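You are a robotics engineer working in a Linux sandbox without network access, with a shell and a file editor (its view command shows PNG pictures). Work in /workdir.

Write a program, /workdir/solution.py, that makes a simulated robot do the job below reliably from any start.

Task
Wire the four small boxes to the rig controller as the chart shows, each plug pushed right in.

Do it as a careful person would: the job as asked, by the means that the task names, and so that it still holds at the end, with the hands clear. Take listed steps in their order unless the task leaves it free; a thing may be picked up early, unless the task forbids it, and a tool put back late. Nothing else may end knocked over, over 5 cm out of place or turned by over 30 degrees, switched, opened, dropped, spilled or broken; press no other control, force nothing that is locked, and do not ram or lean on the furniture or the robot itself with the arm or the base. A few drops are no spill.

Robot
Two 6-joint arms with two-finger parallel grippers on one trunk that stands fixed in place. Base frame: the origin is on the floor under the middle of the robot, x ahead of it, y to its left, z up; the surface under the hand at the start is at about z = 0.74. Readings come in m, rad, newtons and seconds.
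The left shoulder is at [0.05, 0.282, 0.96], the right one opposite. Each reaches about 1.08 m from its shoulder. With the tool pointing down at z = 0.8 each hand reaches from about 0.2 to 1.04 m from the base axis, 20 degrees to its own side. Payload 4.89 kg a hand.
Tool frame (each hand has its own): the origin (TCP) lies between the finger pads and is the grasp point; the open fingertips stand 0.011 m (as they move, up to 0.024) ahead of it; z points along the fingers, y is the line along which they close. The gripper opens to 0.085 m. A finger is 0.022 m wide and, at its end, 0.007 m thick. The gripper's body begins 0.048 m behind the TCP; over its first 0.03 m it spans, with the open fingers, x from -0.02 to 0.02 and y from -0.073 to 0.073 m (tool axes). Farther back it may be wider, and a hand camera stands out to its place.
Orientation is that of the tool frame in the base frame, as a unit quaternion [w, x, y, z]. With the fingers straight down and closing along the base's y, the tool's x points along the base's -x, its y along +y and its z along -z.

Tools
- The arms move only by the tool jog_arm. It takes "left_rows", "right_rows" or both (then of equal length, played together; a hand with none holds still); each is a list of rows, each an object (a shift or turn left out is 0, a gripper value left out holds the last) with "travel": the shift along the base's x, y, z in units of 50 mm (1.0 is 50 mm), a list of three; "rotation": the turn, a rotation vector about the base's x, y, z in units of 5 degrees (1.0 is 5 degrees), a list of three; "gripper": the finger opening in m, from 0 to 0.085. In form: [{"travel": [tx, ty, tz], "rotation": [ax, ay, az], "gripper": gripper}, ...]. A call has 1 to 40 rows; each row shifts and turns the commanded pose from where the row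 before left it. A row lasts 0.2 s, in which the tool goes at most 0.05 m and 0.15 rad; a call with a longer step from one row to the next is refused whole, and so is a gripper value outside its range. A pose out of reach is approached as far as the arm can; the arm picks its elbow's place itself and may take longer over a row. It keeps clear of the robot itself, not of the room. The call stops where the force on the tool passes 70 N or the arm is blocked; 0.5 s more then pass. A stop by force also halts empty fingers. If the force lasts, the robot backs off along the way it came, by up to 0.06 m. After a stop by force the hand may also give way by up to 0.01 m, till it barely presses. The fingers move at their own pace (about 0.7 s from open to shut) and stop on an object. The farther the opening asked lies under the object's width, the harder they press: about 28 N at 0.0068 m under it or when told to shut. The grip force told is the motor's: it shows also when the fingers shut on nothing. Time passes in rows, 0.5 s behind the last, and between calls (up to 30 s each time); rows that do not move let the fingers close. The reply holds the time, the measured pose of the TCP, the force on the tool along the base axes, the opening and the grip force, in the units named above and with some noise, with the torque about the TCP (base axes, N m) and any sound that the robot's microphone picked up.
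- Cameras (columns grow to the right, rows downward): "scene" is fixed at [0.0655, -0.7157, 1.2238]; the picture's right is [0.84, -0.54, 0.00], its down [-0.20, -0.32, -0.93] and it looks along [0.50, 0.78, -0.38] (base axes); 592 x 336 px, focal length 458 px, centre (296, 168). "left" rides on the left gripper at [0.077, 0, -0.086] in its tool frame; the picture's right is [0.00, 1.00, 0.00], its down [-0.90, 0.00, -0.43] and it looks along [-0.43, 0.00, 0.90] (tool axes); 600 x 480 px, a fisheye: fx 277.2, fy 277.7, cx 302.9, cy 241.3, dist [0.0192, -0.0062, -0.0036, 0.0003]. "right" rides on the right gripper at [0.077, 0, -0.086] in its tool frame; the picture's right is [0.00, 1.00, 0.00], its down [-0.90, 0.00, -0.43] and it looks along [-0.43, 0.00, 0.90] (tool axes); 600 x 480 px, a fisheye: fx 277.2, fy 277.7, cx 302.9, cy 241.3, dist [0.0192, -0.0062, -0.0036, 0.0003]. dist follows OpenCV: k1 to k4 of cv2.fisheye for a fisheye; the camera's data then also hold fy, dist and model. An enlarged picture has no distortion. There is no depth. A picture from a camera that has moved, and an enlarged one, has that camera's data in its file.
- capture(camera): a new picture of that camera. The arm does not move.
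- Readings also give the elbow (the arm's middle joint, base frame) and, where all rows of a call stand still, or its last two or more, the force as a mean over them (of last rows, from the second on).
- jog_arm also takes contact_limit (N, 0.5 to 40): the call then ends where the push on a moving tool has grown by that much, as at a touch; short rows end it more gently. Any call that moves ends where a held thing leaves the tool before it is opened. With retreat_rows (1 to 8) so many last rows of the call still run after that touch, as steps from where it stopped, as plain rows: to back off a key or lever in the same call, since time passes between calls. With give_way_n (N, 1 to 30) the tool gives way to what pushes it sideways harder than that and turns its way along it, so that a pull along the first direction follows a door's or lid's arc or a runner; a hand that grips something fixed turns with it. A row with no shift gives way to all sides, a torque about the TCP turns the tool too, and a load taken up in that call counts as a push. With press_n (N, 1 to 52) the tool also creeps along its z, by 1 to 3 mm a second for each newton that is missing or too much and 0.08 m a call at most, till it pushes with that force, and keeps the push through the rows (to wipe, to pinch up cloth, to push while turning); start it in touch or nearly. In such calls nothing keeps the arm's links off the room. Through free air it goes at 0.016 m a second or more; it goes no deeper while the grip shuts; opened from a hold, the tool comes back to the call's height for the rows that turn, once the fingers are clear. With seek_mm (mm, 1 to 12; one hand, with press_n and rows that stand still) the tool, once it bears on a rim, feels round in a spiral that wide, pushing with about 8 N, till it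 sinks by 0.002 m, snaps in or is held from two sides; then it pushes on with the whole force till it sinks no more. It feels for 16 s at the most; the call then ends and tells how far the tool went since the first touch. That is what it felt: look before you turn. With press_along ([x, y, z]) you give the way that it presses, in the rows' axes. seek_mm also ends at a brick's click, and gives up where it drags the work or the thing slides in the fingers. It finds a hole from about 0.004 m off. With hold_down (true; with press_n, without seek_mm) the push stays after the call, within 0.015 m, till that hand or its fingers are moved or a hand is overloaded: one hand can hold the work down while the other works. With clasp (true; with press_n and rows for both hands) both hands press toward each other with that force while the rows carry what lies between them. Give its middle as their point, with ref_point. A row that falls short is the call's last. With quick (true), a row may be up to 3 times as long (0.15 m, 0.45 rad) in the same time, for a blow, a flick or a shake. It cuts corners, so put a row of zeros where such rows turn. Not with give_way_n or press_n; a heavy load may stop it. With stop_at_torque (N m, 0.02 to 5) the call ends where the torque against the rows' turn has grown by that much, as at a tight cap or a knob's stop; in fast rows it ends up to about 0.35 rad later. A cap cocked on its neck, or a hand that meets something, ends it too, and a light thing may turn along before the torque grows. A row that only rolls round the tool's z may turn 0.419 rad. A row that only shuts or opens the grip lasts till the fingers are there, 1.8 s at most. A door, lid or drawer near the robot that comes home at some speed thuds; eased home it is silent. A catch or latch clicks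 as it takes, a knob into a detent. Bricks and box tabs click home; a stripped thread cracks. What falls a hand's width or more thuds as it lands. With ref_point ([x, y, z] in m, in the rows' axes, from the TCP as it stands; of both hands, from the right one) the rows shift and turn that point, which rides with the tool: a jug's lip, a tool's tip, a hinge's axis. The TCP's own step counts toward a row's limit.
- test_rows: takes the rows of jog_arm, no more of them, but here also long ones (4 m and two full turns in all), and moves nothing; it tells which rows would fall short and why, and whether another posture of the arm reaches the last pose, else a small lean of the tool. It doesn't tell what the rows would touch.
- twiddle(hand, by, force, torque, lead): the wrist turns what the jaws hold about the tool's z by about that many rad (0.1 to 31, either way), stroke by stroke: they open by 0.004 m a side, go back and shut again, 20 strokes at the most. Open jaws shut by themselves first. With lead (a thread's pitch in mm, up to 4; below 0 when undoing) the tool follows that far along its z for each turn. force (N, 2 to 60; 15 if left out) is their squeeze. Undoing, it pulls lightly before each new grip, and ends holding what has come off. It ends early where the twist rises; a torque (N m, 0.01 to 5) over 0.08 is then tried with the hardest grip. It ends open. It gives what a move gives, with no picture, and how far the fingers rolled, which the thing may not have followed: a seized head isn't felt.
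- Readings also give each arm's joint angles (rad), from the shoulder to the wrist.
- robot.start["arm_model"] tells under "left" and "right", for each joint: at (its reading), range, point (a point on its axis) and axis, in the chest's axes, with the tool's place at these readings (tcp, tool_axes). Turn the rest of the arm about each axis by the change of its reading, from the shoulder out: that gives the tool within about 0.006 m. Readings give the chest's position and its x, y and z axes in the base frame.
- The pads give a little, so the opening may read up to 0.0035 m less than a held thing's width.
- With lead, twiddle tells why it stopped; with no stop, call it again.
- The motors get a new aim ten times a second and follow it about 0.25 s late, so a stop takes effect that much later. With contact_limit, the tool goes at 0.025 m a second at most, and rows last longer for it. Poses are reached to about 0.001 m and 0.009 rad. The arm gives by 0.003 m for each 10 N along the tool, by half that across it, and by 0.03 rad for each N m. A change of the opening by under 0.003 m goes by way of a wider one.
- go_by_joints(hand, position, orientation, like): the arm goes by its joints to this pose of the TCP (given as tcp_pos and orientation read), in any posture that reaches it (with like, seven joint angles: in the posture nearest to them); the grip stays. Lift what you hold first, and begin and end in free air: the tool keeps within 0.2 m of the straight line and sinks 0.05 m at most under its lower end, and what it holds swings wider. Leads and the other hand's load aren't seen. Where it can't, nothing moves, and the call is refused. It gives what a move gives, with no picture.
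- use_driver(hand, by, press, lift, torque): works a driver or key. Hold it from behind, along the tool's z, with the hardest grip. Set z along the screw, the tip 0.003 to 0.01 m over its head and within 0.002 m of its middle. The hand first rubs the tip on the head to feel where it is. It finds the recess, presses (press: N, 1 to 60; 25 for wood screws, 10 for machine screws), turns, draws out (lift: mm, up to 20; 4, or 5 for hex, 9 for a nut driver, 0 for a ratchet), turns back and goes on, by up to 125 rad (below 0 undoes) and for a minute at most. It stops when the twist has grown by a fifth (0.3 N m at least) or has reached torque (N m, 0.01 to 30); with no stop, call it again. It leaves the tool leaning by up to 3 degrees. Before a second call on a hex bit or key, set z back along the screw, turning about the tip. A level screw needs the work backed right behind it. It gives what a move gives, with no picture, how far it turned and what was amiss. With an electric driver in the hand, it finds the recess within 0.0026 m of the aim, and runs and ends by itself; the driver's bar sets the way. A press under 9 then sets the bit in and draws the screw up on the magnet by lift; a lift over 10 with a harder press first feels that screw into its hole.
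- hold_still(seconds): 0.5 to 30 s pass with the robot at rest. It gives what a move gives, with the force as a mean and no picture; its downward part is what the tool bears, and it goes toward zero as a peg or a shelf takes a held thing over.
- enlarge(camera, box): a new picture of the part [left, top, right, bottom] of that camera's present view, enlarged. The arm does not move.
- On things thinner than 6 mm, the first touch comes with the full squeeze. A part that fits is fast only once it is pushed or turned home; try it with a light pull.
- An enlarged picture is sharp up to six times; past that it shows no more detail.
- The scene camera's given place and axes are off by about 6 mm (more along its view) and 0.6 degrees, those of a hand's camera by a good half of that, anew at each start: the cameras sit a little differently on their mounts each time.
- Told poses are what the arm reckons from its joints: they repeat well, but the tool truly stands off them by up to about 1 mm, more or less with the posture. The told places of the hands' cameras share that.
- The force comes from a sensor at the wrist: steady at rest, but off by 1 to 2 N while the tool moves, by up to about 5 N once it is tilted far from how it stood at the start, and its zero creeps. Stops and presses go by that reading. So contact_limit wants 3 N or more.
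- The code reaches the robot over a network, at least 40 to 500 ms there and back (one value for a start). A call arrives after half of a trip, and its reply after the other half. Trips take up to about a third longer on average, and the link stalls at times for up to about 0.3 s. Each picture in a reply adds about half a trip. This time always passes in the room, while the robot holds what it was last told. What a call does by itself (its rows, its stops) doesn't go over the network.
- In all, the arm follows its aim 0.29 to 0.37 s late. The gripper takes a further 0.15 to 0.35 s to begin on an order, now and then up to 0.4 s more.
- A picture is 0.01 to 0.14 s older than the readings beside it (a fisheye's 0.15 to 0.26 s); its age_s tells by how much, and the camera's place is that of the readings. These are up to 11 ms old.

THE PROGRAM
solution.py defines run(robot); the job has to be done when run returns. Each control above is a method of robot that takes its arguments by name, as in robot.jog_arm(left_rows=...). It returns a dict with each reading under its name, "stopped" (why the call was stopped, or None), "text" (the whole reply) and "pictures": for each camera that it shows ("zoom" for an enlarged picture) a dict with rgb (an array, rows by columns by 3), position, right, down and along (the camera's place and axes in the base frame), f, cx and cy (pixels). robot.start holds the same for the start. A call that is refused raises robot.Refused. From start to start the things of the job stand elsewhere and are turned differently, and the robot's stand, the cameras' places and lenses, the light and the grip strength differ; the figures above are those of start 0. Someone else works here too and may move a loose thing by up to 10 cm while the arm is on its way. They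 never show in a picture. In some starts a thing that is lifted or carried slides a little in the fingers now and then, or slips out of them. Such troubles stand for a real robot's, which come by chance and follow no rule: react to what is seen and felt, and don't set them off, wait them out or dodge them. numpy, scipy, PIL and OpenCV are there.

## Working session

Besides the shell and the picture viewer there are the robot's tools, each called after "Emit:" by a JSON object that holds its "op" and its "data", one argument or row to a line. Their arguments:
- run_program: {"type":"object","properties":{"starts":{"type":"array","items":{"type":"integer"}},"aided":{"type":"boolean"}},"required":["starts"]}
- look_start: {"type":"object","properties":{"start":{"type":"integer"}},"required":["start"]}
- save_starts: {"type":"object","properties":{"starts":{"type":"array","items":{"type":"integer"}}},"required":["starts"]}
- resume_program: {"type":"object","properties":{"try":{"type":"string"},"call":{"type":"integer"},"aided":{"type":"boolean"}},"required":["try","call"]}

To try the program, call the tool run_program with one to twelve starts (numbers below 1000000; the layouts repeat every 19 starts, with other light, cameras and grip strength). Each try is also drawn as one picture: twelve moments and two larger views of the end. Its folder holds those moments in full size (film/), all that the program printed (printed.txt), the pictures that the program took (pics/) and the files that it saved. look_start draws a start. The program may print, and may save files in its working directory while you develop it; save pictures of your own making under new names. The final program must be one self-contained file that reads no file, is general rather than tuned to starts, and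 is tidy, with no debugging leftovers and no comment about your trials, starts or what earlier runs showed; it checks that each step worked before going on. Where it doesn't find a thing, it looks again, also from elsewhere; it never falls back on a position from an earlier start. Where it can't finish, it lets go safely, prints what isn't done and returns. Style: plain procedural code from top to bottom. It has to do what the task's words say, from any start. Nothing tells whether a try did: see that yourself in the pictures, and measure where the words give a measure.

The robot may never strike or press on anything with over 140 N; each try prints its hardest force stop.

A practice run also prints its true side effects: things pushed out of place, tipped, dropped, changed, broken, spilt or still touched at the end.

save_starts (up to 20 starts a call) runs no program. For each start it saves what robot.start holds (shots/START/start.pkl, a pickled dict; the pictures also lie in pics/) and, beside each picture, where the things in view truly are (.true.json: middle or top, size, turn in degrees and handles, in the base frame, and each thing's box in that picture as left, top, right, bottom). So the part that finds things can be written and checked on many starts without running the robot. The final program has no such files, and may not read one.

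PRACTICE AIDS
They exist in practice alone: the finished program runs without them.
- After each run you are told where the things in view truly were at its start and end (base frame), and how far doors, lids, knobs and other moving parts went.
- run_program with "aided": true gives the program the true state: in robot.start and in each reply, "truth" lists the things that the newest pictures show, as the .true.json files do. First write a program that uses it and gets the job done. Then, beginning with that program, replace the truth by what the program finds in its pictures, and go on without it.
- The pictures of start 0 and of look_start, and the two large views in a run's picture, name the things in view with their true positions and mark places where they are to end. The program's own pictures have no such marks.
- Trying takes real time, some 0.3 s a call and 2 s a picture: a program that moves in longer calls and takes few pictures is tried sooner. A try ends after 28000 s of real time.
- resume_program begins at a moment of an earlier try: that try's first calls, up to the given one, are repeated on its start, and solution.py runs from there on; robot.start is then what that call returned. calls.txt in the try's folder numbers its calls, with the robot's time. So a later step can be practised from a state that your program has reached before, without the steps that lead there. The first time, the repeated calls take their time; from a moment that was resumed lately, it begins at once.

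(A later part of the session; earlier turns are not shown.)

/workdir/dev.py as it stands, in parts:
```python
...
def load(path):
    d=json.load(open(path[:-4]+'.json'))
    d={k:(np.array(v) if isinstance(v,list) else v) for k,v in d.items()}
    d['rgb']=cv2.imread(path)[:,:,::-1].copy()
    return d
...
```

Emit:
{"op": "run_program", "data": {
  "starts": [1013,1014,1015,1016,1017,1018,1019,1020,1021,1022,1023,1024]
}}

```text
start 1013: the program ran to its end; ended at 1714 s after 1056 calls; force stops 0; side effects: none; picture: runs/015_start1013/film.png
truly, at the start (base frame, m): blue lead middle [0.299, 0.297, 0.743]; blue plug middle [0.396, 0.36, 0.747], turned -78.0 degrees; blue plug middle [0.414, 0.278, 0.747], turned -78.0 degrees; white lead middle [0.325, 0.18, 0.743]; white plug middle [0.43, 0.163, 0.746], turned -123.0 degrees; white plug middle [0.385, 0.092, 0.746], turned -123.0 degrees; green lead middle [0.262, -0.046, 0.743]; green plug middle [0.367, -0.066, 0.747], turned -78.0 degrees; green plug middle [0.35, 0.016, 0.747], turned -78.0 degrees; orange lead middle [0.299, -0.182, 0.743]; orange plug middle [0.4, -0.216, 0.746], turned -85.0 degrees; orange plug middle [0.393, -0.132, 0.746], turned -85.0 degrees; door lever middle [0.922, 0.611, 1.021], turned to -0.0 degrees (shut 0.0, open 40.0); diffuser ring middle [0.398, -0.35, 0.746], turned -90.0 degrees; wiring chart middle [0.767, 0.108, 0.873], turned -93.0 degrees
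truly, at the end (base frame, m): blue lead middle [0.371, 0.222, 0.763]; blue plug middle [0.467, 0.32, 0.78], turned -90.0 degrees; blue plug middle [0.467, 0.125, 0.78], turned -90.0 degrees; white lead middle [0.367, 0.164, 0.76]; white plug middle [0.457, 0.243, 0.78], turned -90.0 degrees; white plug middle [0.456, 0.085, 0.78], turned -90.0 degrees; green lead middle [0.391, -0.01, 0.778]; green plug middle [0.362, -0.085, 0.749], turned -145.0 degrees; green plug middle [0.458, 0.045, 0.78], turned -90.0 degrees; orange lead middle [0.365, -0.112, 0.76]; orange plug middle [0.457, -0.19, 0.78], turned -90.0 degrees; orange plug middle [0.456, -0.035, 0.779], turned -91.0 degrees; sensor barrel middle [0.398, -0.43, 0.761], turned -90.0 degrees; red light board middle [0.292, -0.448, 0.76], turned -90.0 degrees; sensor leaflet middle [0.617, -0.55, 0.873], turned -90.0 degrees; diffuser ring middle [0.398, -0.35, 0.746], turned -90.0 degrees
truly, parts that move: door lever turns from 0 (shut) to 40 (open) degrees: -0 at the start, -0 to -0 on the way, -0 at the end
Not done: no plug is seen to be right in at GRIPPER

start 1014: the program ran to its end; ended at 597 s after 302 calls; force stops 0; side effects: none; picture: runs/015_start1014/film.png
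truly, at the start (base frame, m): blue lead middle [0.333, 0.219, 0.743]; blue plug middle [0.448, 0.231, 0.747], turned -105.0 degrees; blue plug middle [0.426, 0.15, 0.747], turned -105.0 degrees; white lead middle [0.394, 0.071, 0.743]; white plug middle [0.5, 0.076, 0.746], turned -110.0 degrees; white plug middle [0.471, -0.002, 0.746], turned -110.0 degrees; green lead middle [0.423, -0.061, 0.743]; green plug middle [0.496, -0.14, 0.747], turned -114.0 degrees; green plug middle [0.53, -0.064, 0.747], turned -114.0 degrees; orange lead middle [0.366, -0.232, 0.743]; orange plug middle [0.448, -0.3, 0.746], turned -106.0 degrees; orange plug middle [0.471, -0.22, 0.746], turned -106.0 degrees; diffuser ring middle [0.498, -0.45, 0.746], turned -90.0 degrees; green light board middle [0.392, -0.452, 0.76], turned -90.0 degrees; blue light board middle [0.392, -0.5, 0.76], turned -90.0 degrees; sensor barrel middle [0.498, -0.53, 0.761], turned -90.0 degrees
truly, at the end (base frame, m): blue lead middle [0.47, 0.122, 0.767]; blue plug middle [0.567, 0.22, 0.78], turned -90.0 degrees; blue plug middle [0.567, 0.025, 0.78], turned -90.0 degrees; white lead middle [0.465, 0.065, 0.765]; white plug middle [0.556, 0.143, 0.781], turned -90.0 degrees; white plug middle [0.556, -0.015, 0.781], turned -91.0 degrees; green lead middle [0.465, -0.133, 0.767]; green plug middle [0.558, -0.213, 0.78], turned -90.0 degrees; green plug middle [0.558, -0.055, 0.781], turned -90.0 degrees; orange lead middle [0.465, -0.213, 0.765]; orange plug middle [0.557, -0.29, 0.78], turned -90.0 degrees; orange plug middle [0.556, -0.135, 0.781], turned -90.0 degrees; green light board middle [0.392, -0.452, 0.76], turned -90.0 degrees; blue light board middle [0.392, -0.5, 0.76], turned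 -90.0 degrees; red light board middle [0.392, -0.548, 0.76], turned -90.0 degrees; sensor barrel middle [0.498, -0.53, 0.761], turned -90.0 degrees
Done: all eight plugs are right in.

start 1015: the program ran to its end; ended at 536 s after 285 calls; force stops 0; side effects: none; picture: runs/015_start1015/film.png
truly, at the start (base frame, m): blue lead middle [0.417, 0.218, 0.743]; blue plug middle [0.527, 0.252, 0.747], turned -94.0 degrees; blue plug middle [0.521, 0.168, 0.747], turned -94.0 degrees; white lead middle [0.426, 0.073, 0.743]; white plug middle [0.525, 0.112, 0.746], turned -92.0 degrees; white plug middle [0.522, 0.028, 0.746], turned -92.0 degrees; green lead middle [0.373, -0.116, 0.743]; green plug middle [0.458, -0.182, 0.747], turned -105.0 degrees; green plug middle [0.48, -0.101, 0.747], turned -105.0 degrees; orange lead middle [0.413, -0.348, 0.743]; orange plug middle [0.516, -0.321, 0.746], turned -52.0 degrees; orange plug middle [0.464, -0.255, 0.746], turned -52.0 degrees; diffuser ring middle [0.498, -0.45, 0.746], turned -90.0 degrees; wiring chart middle [0.842, -0.045, 0.873], turned -80.0 degrees; sensor barrel middle [0.498, -0.53, 0.761], turned -90.0 degrees; sensor leaflet middle [0.717, -0.65, 0.873], turned -90.0 degrees
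truly, at the end (base frame, m): blue lead middle [0.47, 0.122, 0.765]; blue plug middle [0.567, 0.22, 0.78], turned -90.0 degrees; blue plug middle [0.567, 0.025, 0.78], turned -90.0 degrees; white lead middle [0.466, 0.064, 0.762]; white plug middle [0.557, 0.143, 0.78], turned -90.0 degrees; white plug middle [0.556, -0.015, 0.78], turned -90.0 degrees; green lead middle [0.466, -0.134, 0.762]; green plug middle [0.559, -0.213, 0.78], turned -90.0 degrees; green plug middle [0.559, -0.055, 0.78], turned -90.0 degrees; orange lead middle [0.465, -0.213, 0.763]; orange plug middle [0.557, -0.29, 0.78], turned -90.0 degrees; orange plug middle [0.557, -0.135, 0.78], turned -90.0 degrees; green light board middle [0.392, -0.452, 0.76], turned -90.0 degrees; blue light board middle [0.392, -0.5, 0.76], turned -90.0 degrees; red light board middle [0.392, -0.548, 0.76], turned -90.0 degrees; sensor barrel middle [0.498, -0.53, 0.761], turned -90.0 degrees
Done: all eight plugs are right in.

start 1016: the program ran to its end; ended at 482 s after 285 calls; force stops 0; side effects: none; picture: runs/015_start1016/film.png
truly, at the start (base frame, m): blue lead middle [0.423, 0.249, 0.744]; blue plug middle [0.489, 0.345, 0.747], turned -55.0 degrees; blue plug middle [0.535, 0.273, 0.747], turned -56.0 degrees; white lead middle [0.475, 0.2, 0.743]; white plug middle [0.58, 0.214, 0.746], turned -106.0 degrees; white plug middle [0.557, 0.134, 0.746], turned -106.0 degrees; green lead middle [0.411, 0.067, 0.743]; green plug middle [0.478, -0.017, 0.747], turned -118.0 degrees; green plug middle [0.518, 0.057, 0.747], turned -118.0 degrees; orange lead middle [0.43, -0.097, 0.743]; orange plug middle [0.498, -0.179, 0.746], turned -117.0 degrees; orange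 plug middle [0.536, -0.104, 0.746], turned -117.0 degrees; diffuser ring middle [0.548, -0.35, 0.746], turned -90.0 degrees; green light board middle [0.442, -0.352, 0.76], turned -90.0 degrees; wiring chart middle [0.865, 0.169, 0.873], turned -92.0 degrees; blue light board middle [0.442, -0.4, 0.76], turned -90.0 degrees
truly, at the end (base frame, m): blue lead middle [0.52, 0.222, 0.766]; blue plug middle [0.617, 0.32, 0.78], turned -90.0 degrees; blue plug middle [0.617, 0.125, 0.78], turned -90.0 degrees; white lead middle [0.516, 0.164, 0.764]; white plug middle [0.606, 0.243, 0.781], turned -90.0 degrees; white plug middle [0.606, 0.085, 0.78], turned -90.0 degrees; green lead middle [0.515, -0.034, 0.766]; green plug middle [0.608, -0.113, 0.781], turned -90.0 degrees; green plug middle [0.608, 0.045, 0.78], turned -90.0 degrees; orange lead middle [0.515, -0.113, 0.764]; orange plug middle [0.606, -0.19, 0.781], turned -90.0 degrees; orange plug middle [0.607, -0.035, 0.78], turned -90.0 degrees; red light board middle [0.442, -0.448, 0.76], turned -90.0 degrees; blue light board middle [0.442, -0.4, 0.76], turned -90.0 degrees; green light board middle [0.442, -0.352, 0.76], turned -90.0 degrees; camera module middle [0.433, -0.525, 0.751], turned -85.0 degrees
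Done: all eight plugs are right in.

start 1017: the program ran to its end; ended at 623 s after 302 calls; force stops 0; side effects: none; picture: runs/015_start1017/film.png
truly, at the start (base frame, m): blue lead middle [0.379, 0.3, 0.743]; blue plug middle [0.476, 0.362, 0.747], turned -77.0 degrees; blue plug middle [0.494, 0.28, 0.747], turned -81.0 degrees; white lead middle [0.399, 0.196, 0.743]; white plug middle [0.505, 0.184, 0.746], turned -120.0 degrees; white plug middle [0.462, 0.112, 0.746], turned -120.0 degrees; green lead middle [0.39, -0.02, 0.743]; green plug middle [0.497, -0.037, 0.747], turned -76.0 degrees; green plug middle [0.477, 0.044, 0.747], turned -76.0 degrees; orange lead middle [0.438, -0.215, 0.743]; orange plug middle [0.544, -0.21, 0.746], turned -64.0 degrees; orange plug middle [0.508, -0.135, 0.746], turned -64.0 degrees; diffuser ring middle [0.498, -0.35, 0.746], turned -90.0 degrees; sensor barrel middle [0.498, -0.43, 0.761], turned -90.0 degrees; green light board middle [0.392, -0.352, 0.76], turned -90.0 degrees; wiring chart middle [0.848, 0.094, 0.873], turned -100.0 degrees
truly, at the end (base frame, m): blue lead middle [0.47, 0.222, 0.765]; blue plug middle [0.567, 0.32, 0.78], turned -89.0 degrees; blue plug middle [0.567, 0.125, 0.78], turned -90.0 degrees; white lead middle [0.466, 0.165, 0.762]; white plug middle [0.556, 0.243, 0.78], turned -90.0 degrees; white plug middle [0.556, 0.085, 0.78], turned -91.0 degrees; green lead middle [0.466, -0.034, 0.763]; green plug middle [0.559, -0.113, 0.78], turned -90.0 degrees; green plug middle [0.559, 0.045, 0.78], turned -90.0 degrees; orange lead middle [0.464, -0.113, 0.766]; orange plug middle [0.556, -0.19, 0.781], turned -90.0 degrees; orange plug middle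 [0.557, -0.035, 0.781], turned -90.0 degrees; red light board middle [0.392, -0.448, 0.76], turned -90.0 degrees; blue light board middle [0.392, -0.4, 0.76], turned -90.0 degrees; sensor barrel middle [0.498, -0.43, 0.761], turned -90.0 degrees; green light board middle [0.392, -0.352, 0.76], turned -90.0 degrees
Done: all eight plugs are right in.

start 1018: the program ran to its end; ended at 548 s after 302 calls; force stops 0; side effects: none; picture: runs/015_start1018/film.png
truly, at the start (base frame, m): blue lead middle [0.356, 0.15, 0.743]; blue plug middle [0.472, 0.157, 0.747], turned -108.0 degrees; blue plug middle [0.446, 0.077, 0.747], turned -108.0 degrees; white lead middle [0.308, 0.001, 0.743]; white plug middle [0.413, 0.015, 0.746], turned -105.0 degrees; white plug middle [0.391, -0.066, 0.746], turned -105.0 degrees; green lead middle [0.312, -0.136, 0.743]; green plug middle [0.396, -0.204, 0.747], turned -106.0 degrees; green plug middle [0.419, -0.123, 0.747], turned -106.0 degrees; orange lead middle [0.299, -0.363, 0.743]; orange plug middle [0.403, -0.338, 0.746], turned -53.0 degrees; orange plug middle [0.353, -0.271, 0.746], turned -53.0 degrees; diffuser ring middle [0.448, -0.5, 0.746], turned -90.0 degrees; sensor leaflet middle [0.667, -0.7, 0.873], turned -90.0 degrees; sensor barrel middle [0.448, -0.58, 0.761], turned -90.0 degrees; wiring chart middle [0.83, -0.124, 0.873], turned -91.0 degrees
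truly, at the end (base frame, m): blue lead middle [0.421, 0.073, 0.762]; blue plug middle [0.517, 0.17, 0.78], turned -90.0 degrees; blue plug middle [0.517, -0.025, 0.78], turned -90.0 degrees; white lead middle [0.415, 0.014, 0.763]; white plug middle [0.506, 0.093, 0.78], turned -90.0 degrees; white plug middle [0.506, -0.065, 0.78], turned -90.0 degrees; green lead middle [0.416, -0.183, 0.761]; green plug middle [0.508, -0.263, 0.78], turned -90.0 degrees; green plug middle [0.509, -0.105, 0.78], turned -90.0 degrees; orange lead middle [0.415, -0.262, 0.763]; orange plug middle [0.507, -0.34, 0.78], turned -90.0 degrees; orange plug middle [0.507, -0.185, 0.78], turned -90.0 degrees; green light board middle [0.342, -0.502, 0.76], turned -90.0 degrees; diffuser ring middle [0.448, -0.5, 0.746], turned -90.0 degrees; blue light board middle [0.342, -0.55, 0.76], turned -90.0 degrees; sensor barrel middle [0.448, -0.58, 0.761], turned -90.0 degrees
Done: all eight plugs are right in.

start 1019: the program ran to its end; ended at 735 s after 419 calls; force stops 0; side effects: none; picture: runs/015_start1019/film.png
truly, at the start (base frame, m): blue lead middle [0.297, 0.234, 0.742]; blue plug middle [0.399, 0.289, 0.747], turned -83.0 degrees; blue plug middle [0.41, 0.205, 0.748], turned -83.0 degrees; white lead middle [0.409, 0.208, 0.743]; white plug middle [0.506, 0.27, 0.746], turned -99.0 degrees; white plug middle [0.494, 0.187, 0.746], turned -99.0 degrees; green lead middle [0.397, 0.043, 0.743]; green plug middle [0.496, 0.0, 0.747], turned -90.0 degrees; green plug middle [0.496, 0.084, 0.747], turned -91.0 degrees; orange lead middle [0.359, -0.026, 0.744]; orange plug middle [0.465, -0.039, 0.746], turned -73.0 degrees; orange plug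 middle [0.441, 0.042, 0.747], turned -74.0 degrees; diffuser ring middle [0.498, -0.3, 0.746], turned -90.0 degrees; wiring chart middle [0.809, 0.174, 0.873], turned -89.0 degrees; green light board middle [0.392, -0.302, 0.76], turned -90.0 degrees; sensor barrel middle [0.498, -0.38, 0.761], turned -90.0 degrees
truly, at the end (base frame, m): blue lead middle [0.47, 0.272, 0.765]; blue plug middle [0.567, 0.37, 0.78], turned -90.0 degrees; blue plug middle [0.567, 0.175, 0.78], turned -90.0 degrees; white lead middle [0.471, 0.195, 0.761]; white plug middle [0.556, 0.293, 0.78], turned -90.0 degrees; white plug middle [0.556, 0.136, 0.779], turned -91.0 degrees; green lead middle [0.466, 0.016, 0.762]; green plug middle [0.559, -0.063, 0.78], turned -90.0 degrees; green plug middle [0.559, 0.095, 0.78], turned -90.0 degrees; orange lead middle [0.465, -0.063, 0.764]; orange plug middle [0.557, -0.14, 0.78], turned -90.0 degrees; orange plug middle [0.557, 0.015, 0.78], turned -90.0 degrees; red light board middle [0.392, -0.398, 0.76], turned -90.0 degrees; camera module middle [0.383, -0.475, 0.751], turned -85.0 degrees; blue light board middle [0.392, -0.35, 0.76], turned -90.0 degrees; sensor barrel middle [0.498, -0.38, 0.761], turned -90.0 degrees
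Done: all eight plugs are right in.

start 1020: the program ran to its end; ended at 598 s after 302 calls; force stops 0; side effects: none; picture: runs/015_start1020/film.png
truly, at the start (base frame, m): blue lead middle [0.35, 0.308, 0.743]; blue plug middle [0.464, 0.292, 0.747], turned -119.0 degrees; blue plug middle [0.423, 0.219, 0.747], turned -119.0 degrees; white lead middle [0.317, 0.116, 0.743]; white plug middle [0.423, 0.107, 0.746], turned -118.0 degrees; white plug middle [0.383, 0.033, 0.746], turned -118.0 degrees; green lead middle [0.381, -0.062, 0.743]; green plug middle [0.488, -0.071, 0.747], turned -71.0 degrees; green plug middle [0.462, 0.009, 0.747], turned -71.0 degrees; orange lead middle [0.366, -0.215, 0.743]; orange plug middle [0.463, -0.26, 0.746], turned -92.0 degrees; orange plug middle [0.465, -0.176, 0.746], turned -92.0 degrees; wiring chart middle [0.826, -0.021, 0.873], turned -93.0 degrees
truly, at the end (base frame, m): blue lead middle [0.42, 0.172, 0.766]; blue plug middle [0.517, 0.27, 0.78], turned -90.0 degrees; blue plug middle [0.517, 0.075, 0.78], turned -90.0 degrees; white lead middle [0.416, 0.114, 0.763]; white plug middle [0.506, 0.193, 0.781], turned -90.0 degrees; white plug middle [0.506, 0.035, 0.78], turned -91.0 degrees; green lead middle [0.416, -0.084, 0.764]; green plug middle [0.509, -0.163, 0.78], turned -90.0 degrees; green plug middle [0.508, -0.005, 0.78], turned -90.0 degrees; orange lead middle [0.414, -0.163, 0.767]; orange plug middle [0.507, -0.24, 0.781], turned -90.0 degrees; orange plug middle [0.506, -0.085, 0.781], turned -90.0 degrees; sensor barrel middle [0.448, -0.48, 0.761], turned -90.0 degrees; blue light board middle [0.342, -0.45, 0.76], turned -90.0 degrees; green light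 board middle [0.342, -0.402, 0.76], turned -90.0 degrees; red light board middle [0.342, -0.498, 0.76], turned -90.0 degrees
Done: all eight plugs are right in.

start 1021: the program ran to its end; ended at 645 s after 302 calls; force stops 0; side effects: none; picture: runs/015_start1021/film.png
truly, at the start (base frame, m): blue lead middle [0.369, 0.192, 0.743]; blue plug middle [0.48, 0.225, 0.747], turned -94.0 degrees; blue plug middle [0.474, 0.142, 0.747], turned -94.0 degrees; white lead middle [0.421, -0.01, 0.743]; white plug middle [0.503, 0.057, 0.746], turned -73.0 degrees; white plug middle [0.527, -0.023, 0.746], turned -75.0 degrees; green lead middle [0.438, -0.121, 0.744]; green plug middle [0.541, -0.151, 0.747], turned -83.0 degrees; green plug middle [0.533, -0.067, 0.747], turned -85.0 degrees; orange lead middle [0.46, -0.166, 0.743]; orange plug middle [0.564, -0.189, 0.746], turned -78.0 degrees; orange plug middle [0.549, -0.106, 0.746], turned -79.0 degrees; diffuser ring middle [0.548, -0.45, 0.746], turned -90.0 degrees; green light board middle [0.443, -0.452, 0.76], turned -90.0 degrees; blue light board middle [0.443, -0.5, 0.76], turned -90.0 degrees; sensor barrel middle [0.548, -0.53, 0.761], turned -90.0 degrees
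truly, at the end (base frame, m): blue lead middle [0.521, 0.123, 0.764]; blue plug middle [0.617, 0.22, 0.78], turned -90.0 degrees; blue plug middle [0.617, 0.025, 0.78], turned -90.0 degrees; white lead middle [0.516, 0.064, 0.76]; white plug middle [0.606, 0.143, 0.78], turned -90.0 degrees; white plug middle [0.606, -0.015, 0.78], turned -90.0 degrees; green lead middle [0.515, -0.134, 0.763]; green plug middle [0.609, -0.213, 0.78], turned -90.0 degrees; green plug middle [0.609, -0.055, 0.78], turned -90.0 degrees; orange lead middle [0.515, -0.213, 0.761]; orange plug middle [0.607, -0.29, 0.78], turned -90.0 degrees; orange plug middle [0.607, -0.135, 0.78], turned -90.0 degrees; green light board middle [0.443, -0.452, 0.76], turned -90.0 degrees; blue light board middle [0.443, -0.5, 0.76], turned -90.0 degrees; red light board middle [0.443, -0.548, 0.76], turned -90.0 degrees; sensor barrel middle [0.548, -0.53, 0.761], turned -90.0 degrees
Done: all eight plugs are right in.

start 1022: the program ran to its end; ended at 630 s after 348 calls; force stops 0; side effects: none; picture: runs/015_start1022/film.png
truly, at the start (base frame, m): blue lead middle [0.304, 0.14, 0.744]; blue plug middle [0.412, 0.179, 0.747], turned -93.0 degrees; blue plug middle [0.412, 0.094, 0.747], turned -91.0 degrees; white lead middle [0.36, 0.198, 0.743]; white plug middle [0.465, 0.216, 0.746], turned -104.0 degrees; white plug middle [0.445, 0.134, 0.746], turned -103.0 degrees; green lead middle [0.363, -0.036, 0.743]; green plug middle [0.455, -0.092, 0.747], turned -98.0 degrees; green plug middle [0.468, -0.009, 0.747], turned -99.0 degrees; orange lead middle [0.262, -0.088, 0.743]; orange plug middle [0.347, -0.153, 0.746], turned -104.0 degrees; orange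 plug middle [0.367, -0.071, 0.747], turned -105.0 degrees; wiring chart middle [0.764, 0.004, 0.873], turned -96.0 degrees; diffuser ring middle [0.448, -0.4, 0.746], turned -90.0 degrees; sensor barrel middle [0.448, -0.48, 0.761], turned -90.0 degrees; sensor leaflet middle [0.667, -0.6, 0.873], turned -90.0 degrees
truly, at the end (base frame, m): blue lead middle [0.421, 0.173, 0.762]; blue plug middle [0.517, 0.27, 0.78], turned -90.0 degrees; blue plug middle [0.517, 0.075, 0.78], turned -90.0 degrees; white lead middle [0.415, 0.115, 0.765]; white plug middle [0.506, 0.193, 0.78], turned -90.0 degrees; white plug middle [0.506, 0.035, 0.781], turned -91.0 degrees; green lead middle [0.416, -0.083, 0.762]; green plug middle [0.508, -0.163, 0.78], turned -90.0 degrees; green plug middle [0.509, -0.005, 0.78], turned -90.0 degrees; orange lead middle [0.415, -0.163, 0.764]; orange plug middle [0.507, -0.24, 0.78], turned -90.0 degrees; orange plug middle [0.507, -0.085, 0.78], turned -90.0 degrees; sensor barrel middle [0.448, -0.48, 0.761], turned -90.0 degrees; red light board middle [0.342, -0.498, 0.76], turned -90.0 degrees; green light board middle [0.342, -0.402, 0.76], turned -90.0 degrees; diffuser ring middle [0.448, -0.4, 0.746], turned -90.0 degrees
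Done: all eight plugs are right in.

start 1023: the program ran to its end; ended at 618 s after 320 calls; force stops 0; side effects: none; picture: runs/015_start1023/film.png
truly, at the start (base frame, m): blue lead middle [0.237, 0.165, 0.741]; blue plug middle [0.34, 0.217, 0.747], turned -84.0 degrees; blue plug middle [0.349, 0.133, 0.748], turned -84.0 degrees; white lead middle [0.352, 0.147, 0.743]; white plug middle [0.454, 0.202, 0.746], turned -101.0 degrees; white plug middle [0.438, 0.12, 0.746], turned -101.0 degrees; green lead middle [0.377, -0.099, 0.743]; green plug middle [0.48, -0.129, 0.747], turned -83.0 degrees; green plug middle [0.47, -0.045, 0.747], turned -83.0 degrees; orange lead middle [0.253, -0.079, 0.742]; orange plug middle [0.359, -0.094, 0.747], turned -75.0 degrees; orange plug middle [0.337, -0.013, 0.746], turned -75.0 degrees; wiring chart middle [0.8, 0.019, 0.873], turned -86.0 degrees; diffuser ring middle [0.448, -0.35, 0.746], turned -90.0 degrees; sensor barrel middle [0.448, -0.43, 0.761], turned -90.0 degrees; green light board middle [0.342, -0.352, 0.76], turned -90.0 degrees
truly, at the end (base frame, m): blue lead middle [0.42, 0.223, 0.764]; blue plug middle [0.517, 0.32, 0.78], turned -90.0 degrees; blue plug middle [0.517, 0.125, 0.78], turned -90.0 degrees; white lead middle [0.42, 0.146, 0.762]; white plug middle [0.507, 0.243, 0.78], turned -90.0 degrees; white plug middle [0.506, 0.085, 0.78], turned -90.0 degrees; green lead middle [0.416, -0.034, 0.763]; green plug middle [0.509, -0.113, 0.78], turned -90.0 degrees; green plug middle [0.509, 0.045, 0.78], turned -90.0 degrees; orange lead middle [0.415, -0.113, 0.765]; orange plug middle [0.507, -0.19, 0.78], turned -90.0 degrees; orange plug middle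 [0.507, -0.035, 0.781], turned -90.0 degrees; sensor barrel middle [0.448, -0.43, 0.761], turned -90.0 degrees; blue light board middle [0.342, -0.4, 0.76], turned -90.0 degrees; green light board middle [0.342, -0.352, 0.76], turned -90.0 degrees; diffuser ring middle [0.448, -0.35, 0.746], turned -90.0 degrees
Done: all eight plugs are right in.

start 1024: the program ran to its end; ended at 549 s after 302 calls; force stops 0; side effects: none; picture: runs/015_start1024/film.png
truly, at the start (base frame, m): blue lead middle [0.341, 0.206, 0.743]; blue plug middle [0.416, 0.294, 0.747], turned -62.0 degrees; blue plug middle [0.456, 0.22, 0.747], turned -62.0 degrees; white lead middle [0.375, 0.09, 0.743]; white plug middle [0.477, 0.117, 0.746], turned -99.0 degrees; white plug middle [0.465, 0.034, 0.746], turned -99.0 degrees; green lead middle [0.308, 0.045, 0.744]; green plug middle [0.403, -0.006, 0.747], turned -95.0 degrees; green plug middle [0.411, 0.078, 0.747], turned -96.0 degrees; orange lead middle [0.249, -0.093, 0.742]; orange plug middle [0.338, -0.151, 0.746], turned -100.0 degrees; orange plug middle [0.352, -0.068, 0.746], turned -100.0 degrees; door lever middle [0.972, 0.561, 1.021], turned to -0.0 degrees (shut 0.0, open 40.0); wiring chart middle [0.807, 0.0, 0.873], turned -96.0 degrees; diffuser ring middle [0.448, -0.4, 0.746], turned -90.0 degrees; sensor barrel middle [0.448, -0.48, 0.761], turned -90.0 degrees
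truly, at the end (base frame, m): blue lead middle [0.42, 0.173, 0.764]; blue plug middle [0.517, 0.27, 0.78], turned -90.0 degrees; blue plug middle [0.517, 0.075, 0.78], turned -90.0 degrees; white lead middle [0.416, 0.114, 0.761]; white plug middle [0.506, 0.193, 0.78], turned -90.0 degrees; white plug middle [0.506, 0.035, 0.78], turned -90.0 degrees; green lead middle [0.415, -0.083, 0.764]; green plug middle [0.509, -0.163, 0.78], turned -90.0 degrees; green plug middle [0.508, -0.005, 0.78], turned -90.0 degrees; orange lead middle [0.415, -0.164, 0.761]; orange plug middle [0.507, -0.24, 0.78], turned -90.0 degrees; orange plug middle [0.507, -0.085, 0.78], turned -89.0 degrees; sensor barrel middle [0.448, -0.48, 0.761], turned -90.0 degrees; blue light board middle [0.342, -0.45, 0.76], turned -90.0 degrees; red light board middle [0.342, -0.498, 0.76], turned -90.0 degrees; green light board middle [0.342, -0.402, 0.76], turned -90.0 degrees
truly, parts that move: door lever turns from 0 (shut) to 40 (open) degrees: -0 at the start, -0 to -0 on the way, -0 at the end
Done: all eight plugs are right in.
```

View /workdir/runs/015_start1013/film.png

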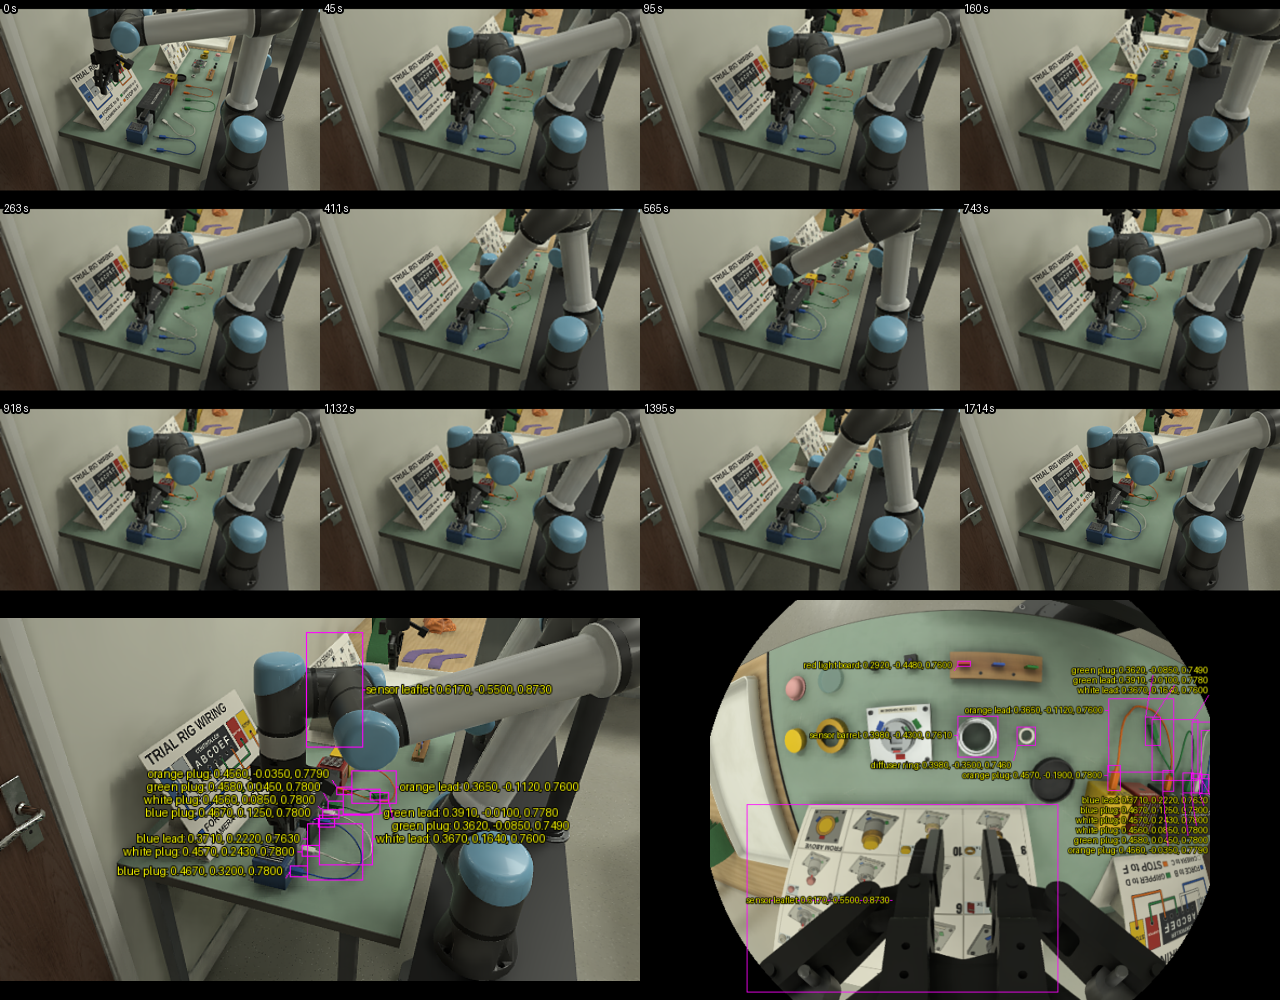

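```bash
cd /workdir && ls runs/015_start1013 runs/015_start1013/film; ls runs/015_start1013/pics | wc -l; sed -n 60,140p runs/015_start1013/calls.txt | cut -c1-200
```

```text
runs/015_start1013:
calls.txt
film
film.png
pics
printed.txt
solution.py

runs/015_start1013/film:
00_0s.png
01_45s.png
02_95s.png
03_160s.png
04_263s.png
05_411s.png
06_565s.png
07_743s.png
08_918s.png
09_1132s.png
10_1395s.png
11_1714s.png
640
60 69.1 s enlarge
61 71.4 s jog_arm
62 72.6 s hold_still
63 72.7 s enlarge
64 74.0 s hold_still
65 74.1 s enlarge
66 79.8 s jog_arm
67 83.8 s jog_arm
68 85.0 s hold_still
69 85.2 s enlarge
70 86.5 s hold_still
71 86.6 s enlarge
72 94.5 s jog_arm
73 94.7 s test_rows
74 98.7 s jog_arm
75 99.8 s hold_still
76 100.0 s enlarge
77 101.1 s jog_arm
78 104.3 s jog_arm
79 105.9 s jog_arm
80 114.2 s jog_arm
81 115.9 s jog_arm
82 117.7 s jog_arm
83 121.1 s jog_arm
84 122.3 s hold_still
85 122.4 s enlarge
86 123.6 s hold_still
87 123.8 s enlarge
88 132.7 s jog_arm
89 132.9 s test_rows
90 136.7 s jog_arm
91 137.8 s hold_still
92 137.9 s enlarge
93 139.1 s jog_arm
94 142.1 s jog_arm
95 143.7 s jog_arm
96 151.7 s jog_arm
97 153.1 s jog_arm
98 154.9 s jog_arm
99 157.9 s jog_arm
100 159.0 s hold_still
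101 159.2 s enlarge
102 160.4 s hold_still
103 160.6 s enlarge
104 166.8 s jog_arm
105 166.9 s test_rows
106 170.7 s jog_arm
107 171.9 s hold_still
108 172.1 s enlarge
109 173.2 s jog_arm
110 176.4 s jog_arm
111 177.9 s jog_arm
112 185.5 s jog_arm
113 186.7 s jog_arm
114 192.0 s jog_arm
115 195.6 s jog_arm
116 197.8 s jog_arm
117 199.6 s jog_arm
118 201.4 s jog_arm
119 203.0 s jog_arm
120 204.1 s hold_still
121 204.3 s enlarge
122 207.4 s jog_arm
123 208.6 s hold_still
124 208.7 s enlarge
125 209.9 s hold_still
126 210.3 s enlarge
127 216.3 s jog_arm
128 216.4 s test_rows
129 219.8 s jog_arm
130 221.0 s hold_still
131 221.2 s enlarge
132 222.3 s jog_arm
133 225.3 s jog_arm
134 226.9 s jog_arm
135 233.3 s jog_arm
136 234.5 s jog_arm
137 238.8 s jog_arm
138 242.4 s jog_arm
139 244.5 s jog_arm
140 246.3 s jog_arm
```

```bash
cd /workdir && python - <<'EOF'
import glob,json,os,cv2,numpy as np
F=sorted(glob.glob('runs/015_start1013/pics/*_zoom.png'),key=lambda f:int(os.path.basename(f).split('_')[0]))
sel=[]
for f in F:
    j=json.load(open(f[:-4]+'.json'))
    sel.append((f,j))
print(sel[30][1])
s=''
for f,j in sel[24:]:
    p=j['position']; n=os.path.basename(f).split('_')[0]
    s+=(' S' if p[2]>1.15 else '\n%s(%.3f %.3f %.3f)'%(n,*p))
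print(s.replace('\n',' '))
EOF
```

```text
{'position': [0.3356, 0.066, 1.241], 'right': [-0.0034, 1.0, -0.0005], 'down': [0.9024, 0.0032, 0.4309], 'along': [0.4309, 0.001, -0.9024], 'f': 272.4, 'cx': 584.0, 'cy': 584.0, 'age_s': 0.164}
 S S 093(0.289 -0.143 0.902) S S 113(0.337 0.218 0.897) S S 133(0.263 -0.088 0.903) 148(0.436 -0.113 0.991) S S 160(0.296 -0.236 0.903) 175(0.435 -0.192 0.991) S S 186(0.276 -0.053 0.902) S S 204(0.305 0.148 0.901) 219(0.437 0.086 0.990) S S 230(0.344 -0.114 0.929) 242(0.436 -0.114 0.991) S S 252(0.307 0.251 0.902) 267(0.437 0.127 0.990) S S 278(0.330 0.253 0.903) 292(0.438 0.322 0.991) S S 304(0.266 -0.103 0.897) 318(0.435 0.044 0.991) S S 330(0.321 0.180 0.896) 344(0.438 0.244 0.991) S S 355(0.276 -0.169 0.897) 370(0.435 -0.035 0.991) S S S S S S S S S S S S S S S S S S S S S S S S S S S S S S S S S S S S S S S S S S S S S S S S S S S S S S S S S S S S S S S S S S S S S S S S S S S S S S S S S S S S S S S S S S S S S S S S S S S S S S S S S S S S S S S S S S S S S S S S S S S S S S S S S S S S S S S S S S S S S S S S S S S S S S 788(0.346 0.322 0.929) 798(0.438 0.322 0.990) S S S S S S 821(0.285 0.198 0.891) 834(0.438 0.322 0.990) S S S S S S 855(0.346 0.127 0.929) 866(0.438 0.127 0.991) S S S S S S 888(0.284 0.249 0.890) 902(0.437 0.126 0.991) S S S S S S 921(0.437 0.321 0.990) 924(0.438 0.127 0.991) 928(0.439 0.243 0.991) 931(0.437 0.085 0.990) 935(0.436 0.044 0.990) 938(0.435 -0.114 0.991) 942(0.435 -0.036 0.991) 945(0.436 -0.191 0.990) S S S S S S 965(0.438 0.321 0.991) 968(0.437 0.126 0.990) 972(0.438 0.244 0.991) 975(0.438 0.086 0.990) 979(0.436 0.045 0.991) 982(0.435 -0.115 0.990) 986(0.435 -0.036 0.990) 989(0.435 -0.192 0.991) S S S S S S 1009(0.437 0.322 0.991) 1012(0.438 0.126 0.990) 1016(0.438 0.244 0.991) 1019(0.438 0.086 0.991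) 1023(0.436 0.045 0.991) 1026(0.435 -0.115 0.991) 1030(0.436 -0.036 0.991) 1033(0.435 -0.192 0.991) S S S S S S 1052(0.437 0.321 0.990) 1055(0.438 0.126 0.991) 1059(0.437 0.243 0.990) 1062(0.438 0.086 0.991) 1067(0.435 0.044 0.991) 1070(0.435 -0.114 0.991) 1074(0.436 -0.036 0.991) 1077(0.435 -0.191 0.991) S S S S S S 1096(0.436 0.321 0.990) 1099(0.438 0.126 0.991) 1103(0.438 0.244 0.991) 1106(0.437 0.087 0.991) 1110(0.435 0.044 0.992) 1113(0.436 -0.114 0.992) 1117(0.435 -0.037 0.991) 1120(0.435 -0.191 0.990)
```

```bash
cd /workdir && python - <<'EOF'
import glob,json,os,cv2,numpy as np
F=sorted(glob.glob('runs/015_start1013/pics/*_zoom.png'),key=lambda f:int(os.path.basename(f).split('_')[0]))
ims=[]
for f in F[23:]:
    j=json.load(open(f[:-4]+'.json')); n=int(os.path.basename(f).split('_')[0])
    if j['position'][2]>1.15 and j['along'][1]<-0.1 or (j['position'][2]>1.15 and False):
        pass
    if j['position'][2]>1.15: ims.append((n,f,j))
right=[x for x in ims[::2]][:16]
T=[]
for n,f,j in right:
    im=cv2.resize(cv2.imread(f),(400,400),interpolation=cv2.INTER_AREA)[::-1,::-1].copy()
    cv2.putText(im,str(n),(3,20),0,0.7,(0,255,255),2); T.append(im)
cv2.imwrite('v/m.jpg',np.vstack([np.hstack(T[i:i+4]) for i in range(0,16,4)]))
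EOF
```

```text
(no output)
```

View /workdir/v/m.jpg

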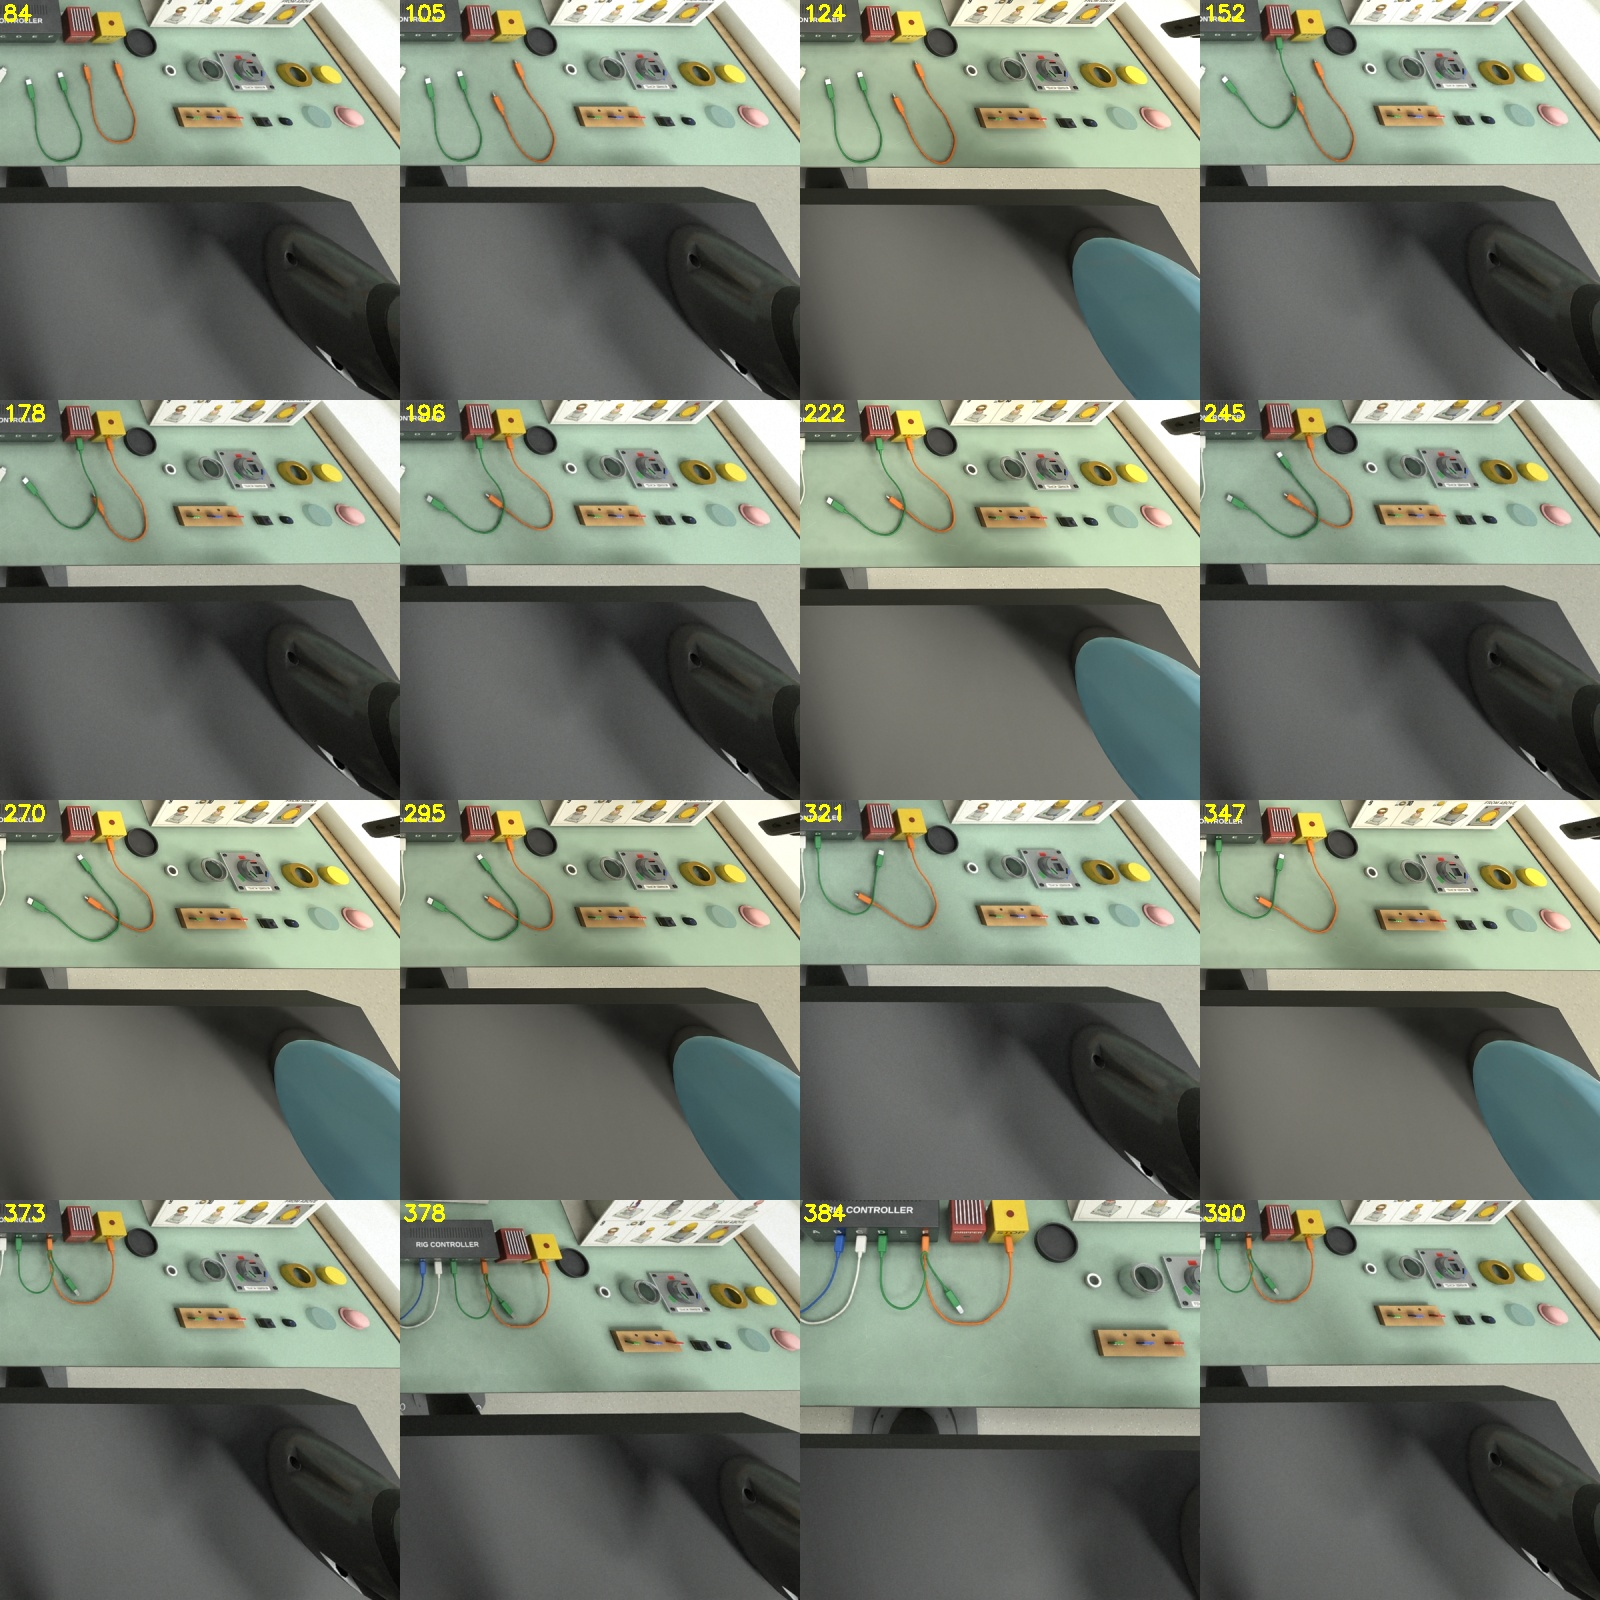

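```bash
cd /workdir && python - <<'EOF'
import cv2,numpy as np
T=[]
for n,box in ((152,(0,0,.45,.45)),(196,(0,0,.45,.45)),(245,(0,0,.45,.45)),(321,(0,0,.45,.45)),(347,(0,0,.45,.45)),(384,(0.08,0,.58,.5))):
    im=cv2.imread('runs/015_start1013/pics/%03d_zoom.png'%n)[::-1,::-1]; h=im.shape[0]
    im=cv2.resize(im[int(box[1]*h):int(box[3]*h),int(box[0]*h):int(box[2]*h)],(500,500),interpolation=cv2.INTER_CUBIC)
    cv2.putText(im,str(n),(3,490),0,0.7,(0,0,255),2); T.append(im)
cv2.imwrite('v/m.jpg',np.vstack([np.hstack(T[:3]),np.hstack(T[3:])]))
EOF
```

```text
(no output)
```

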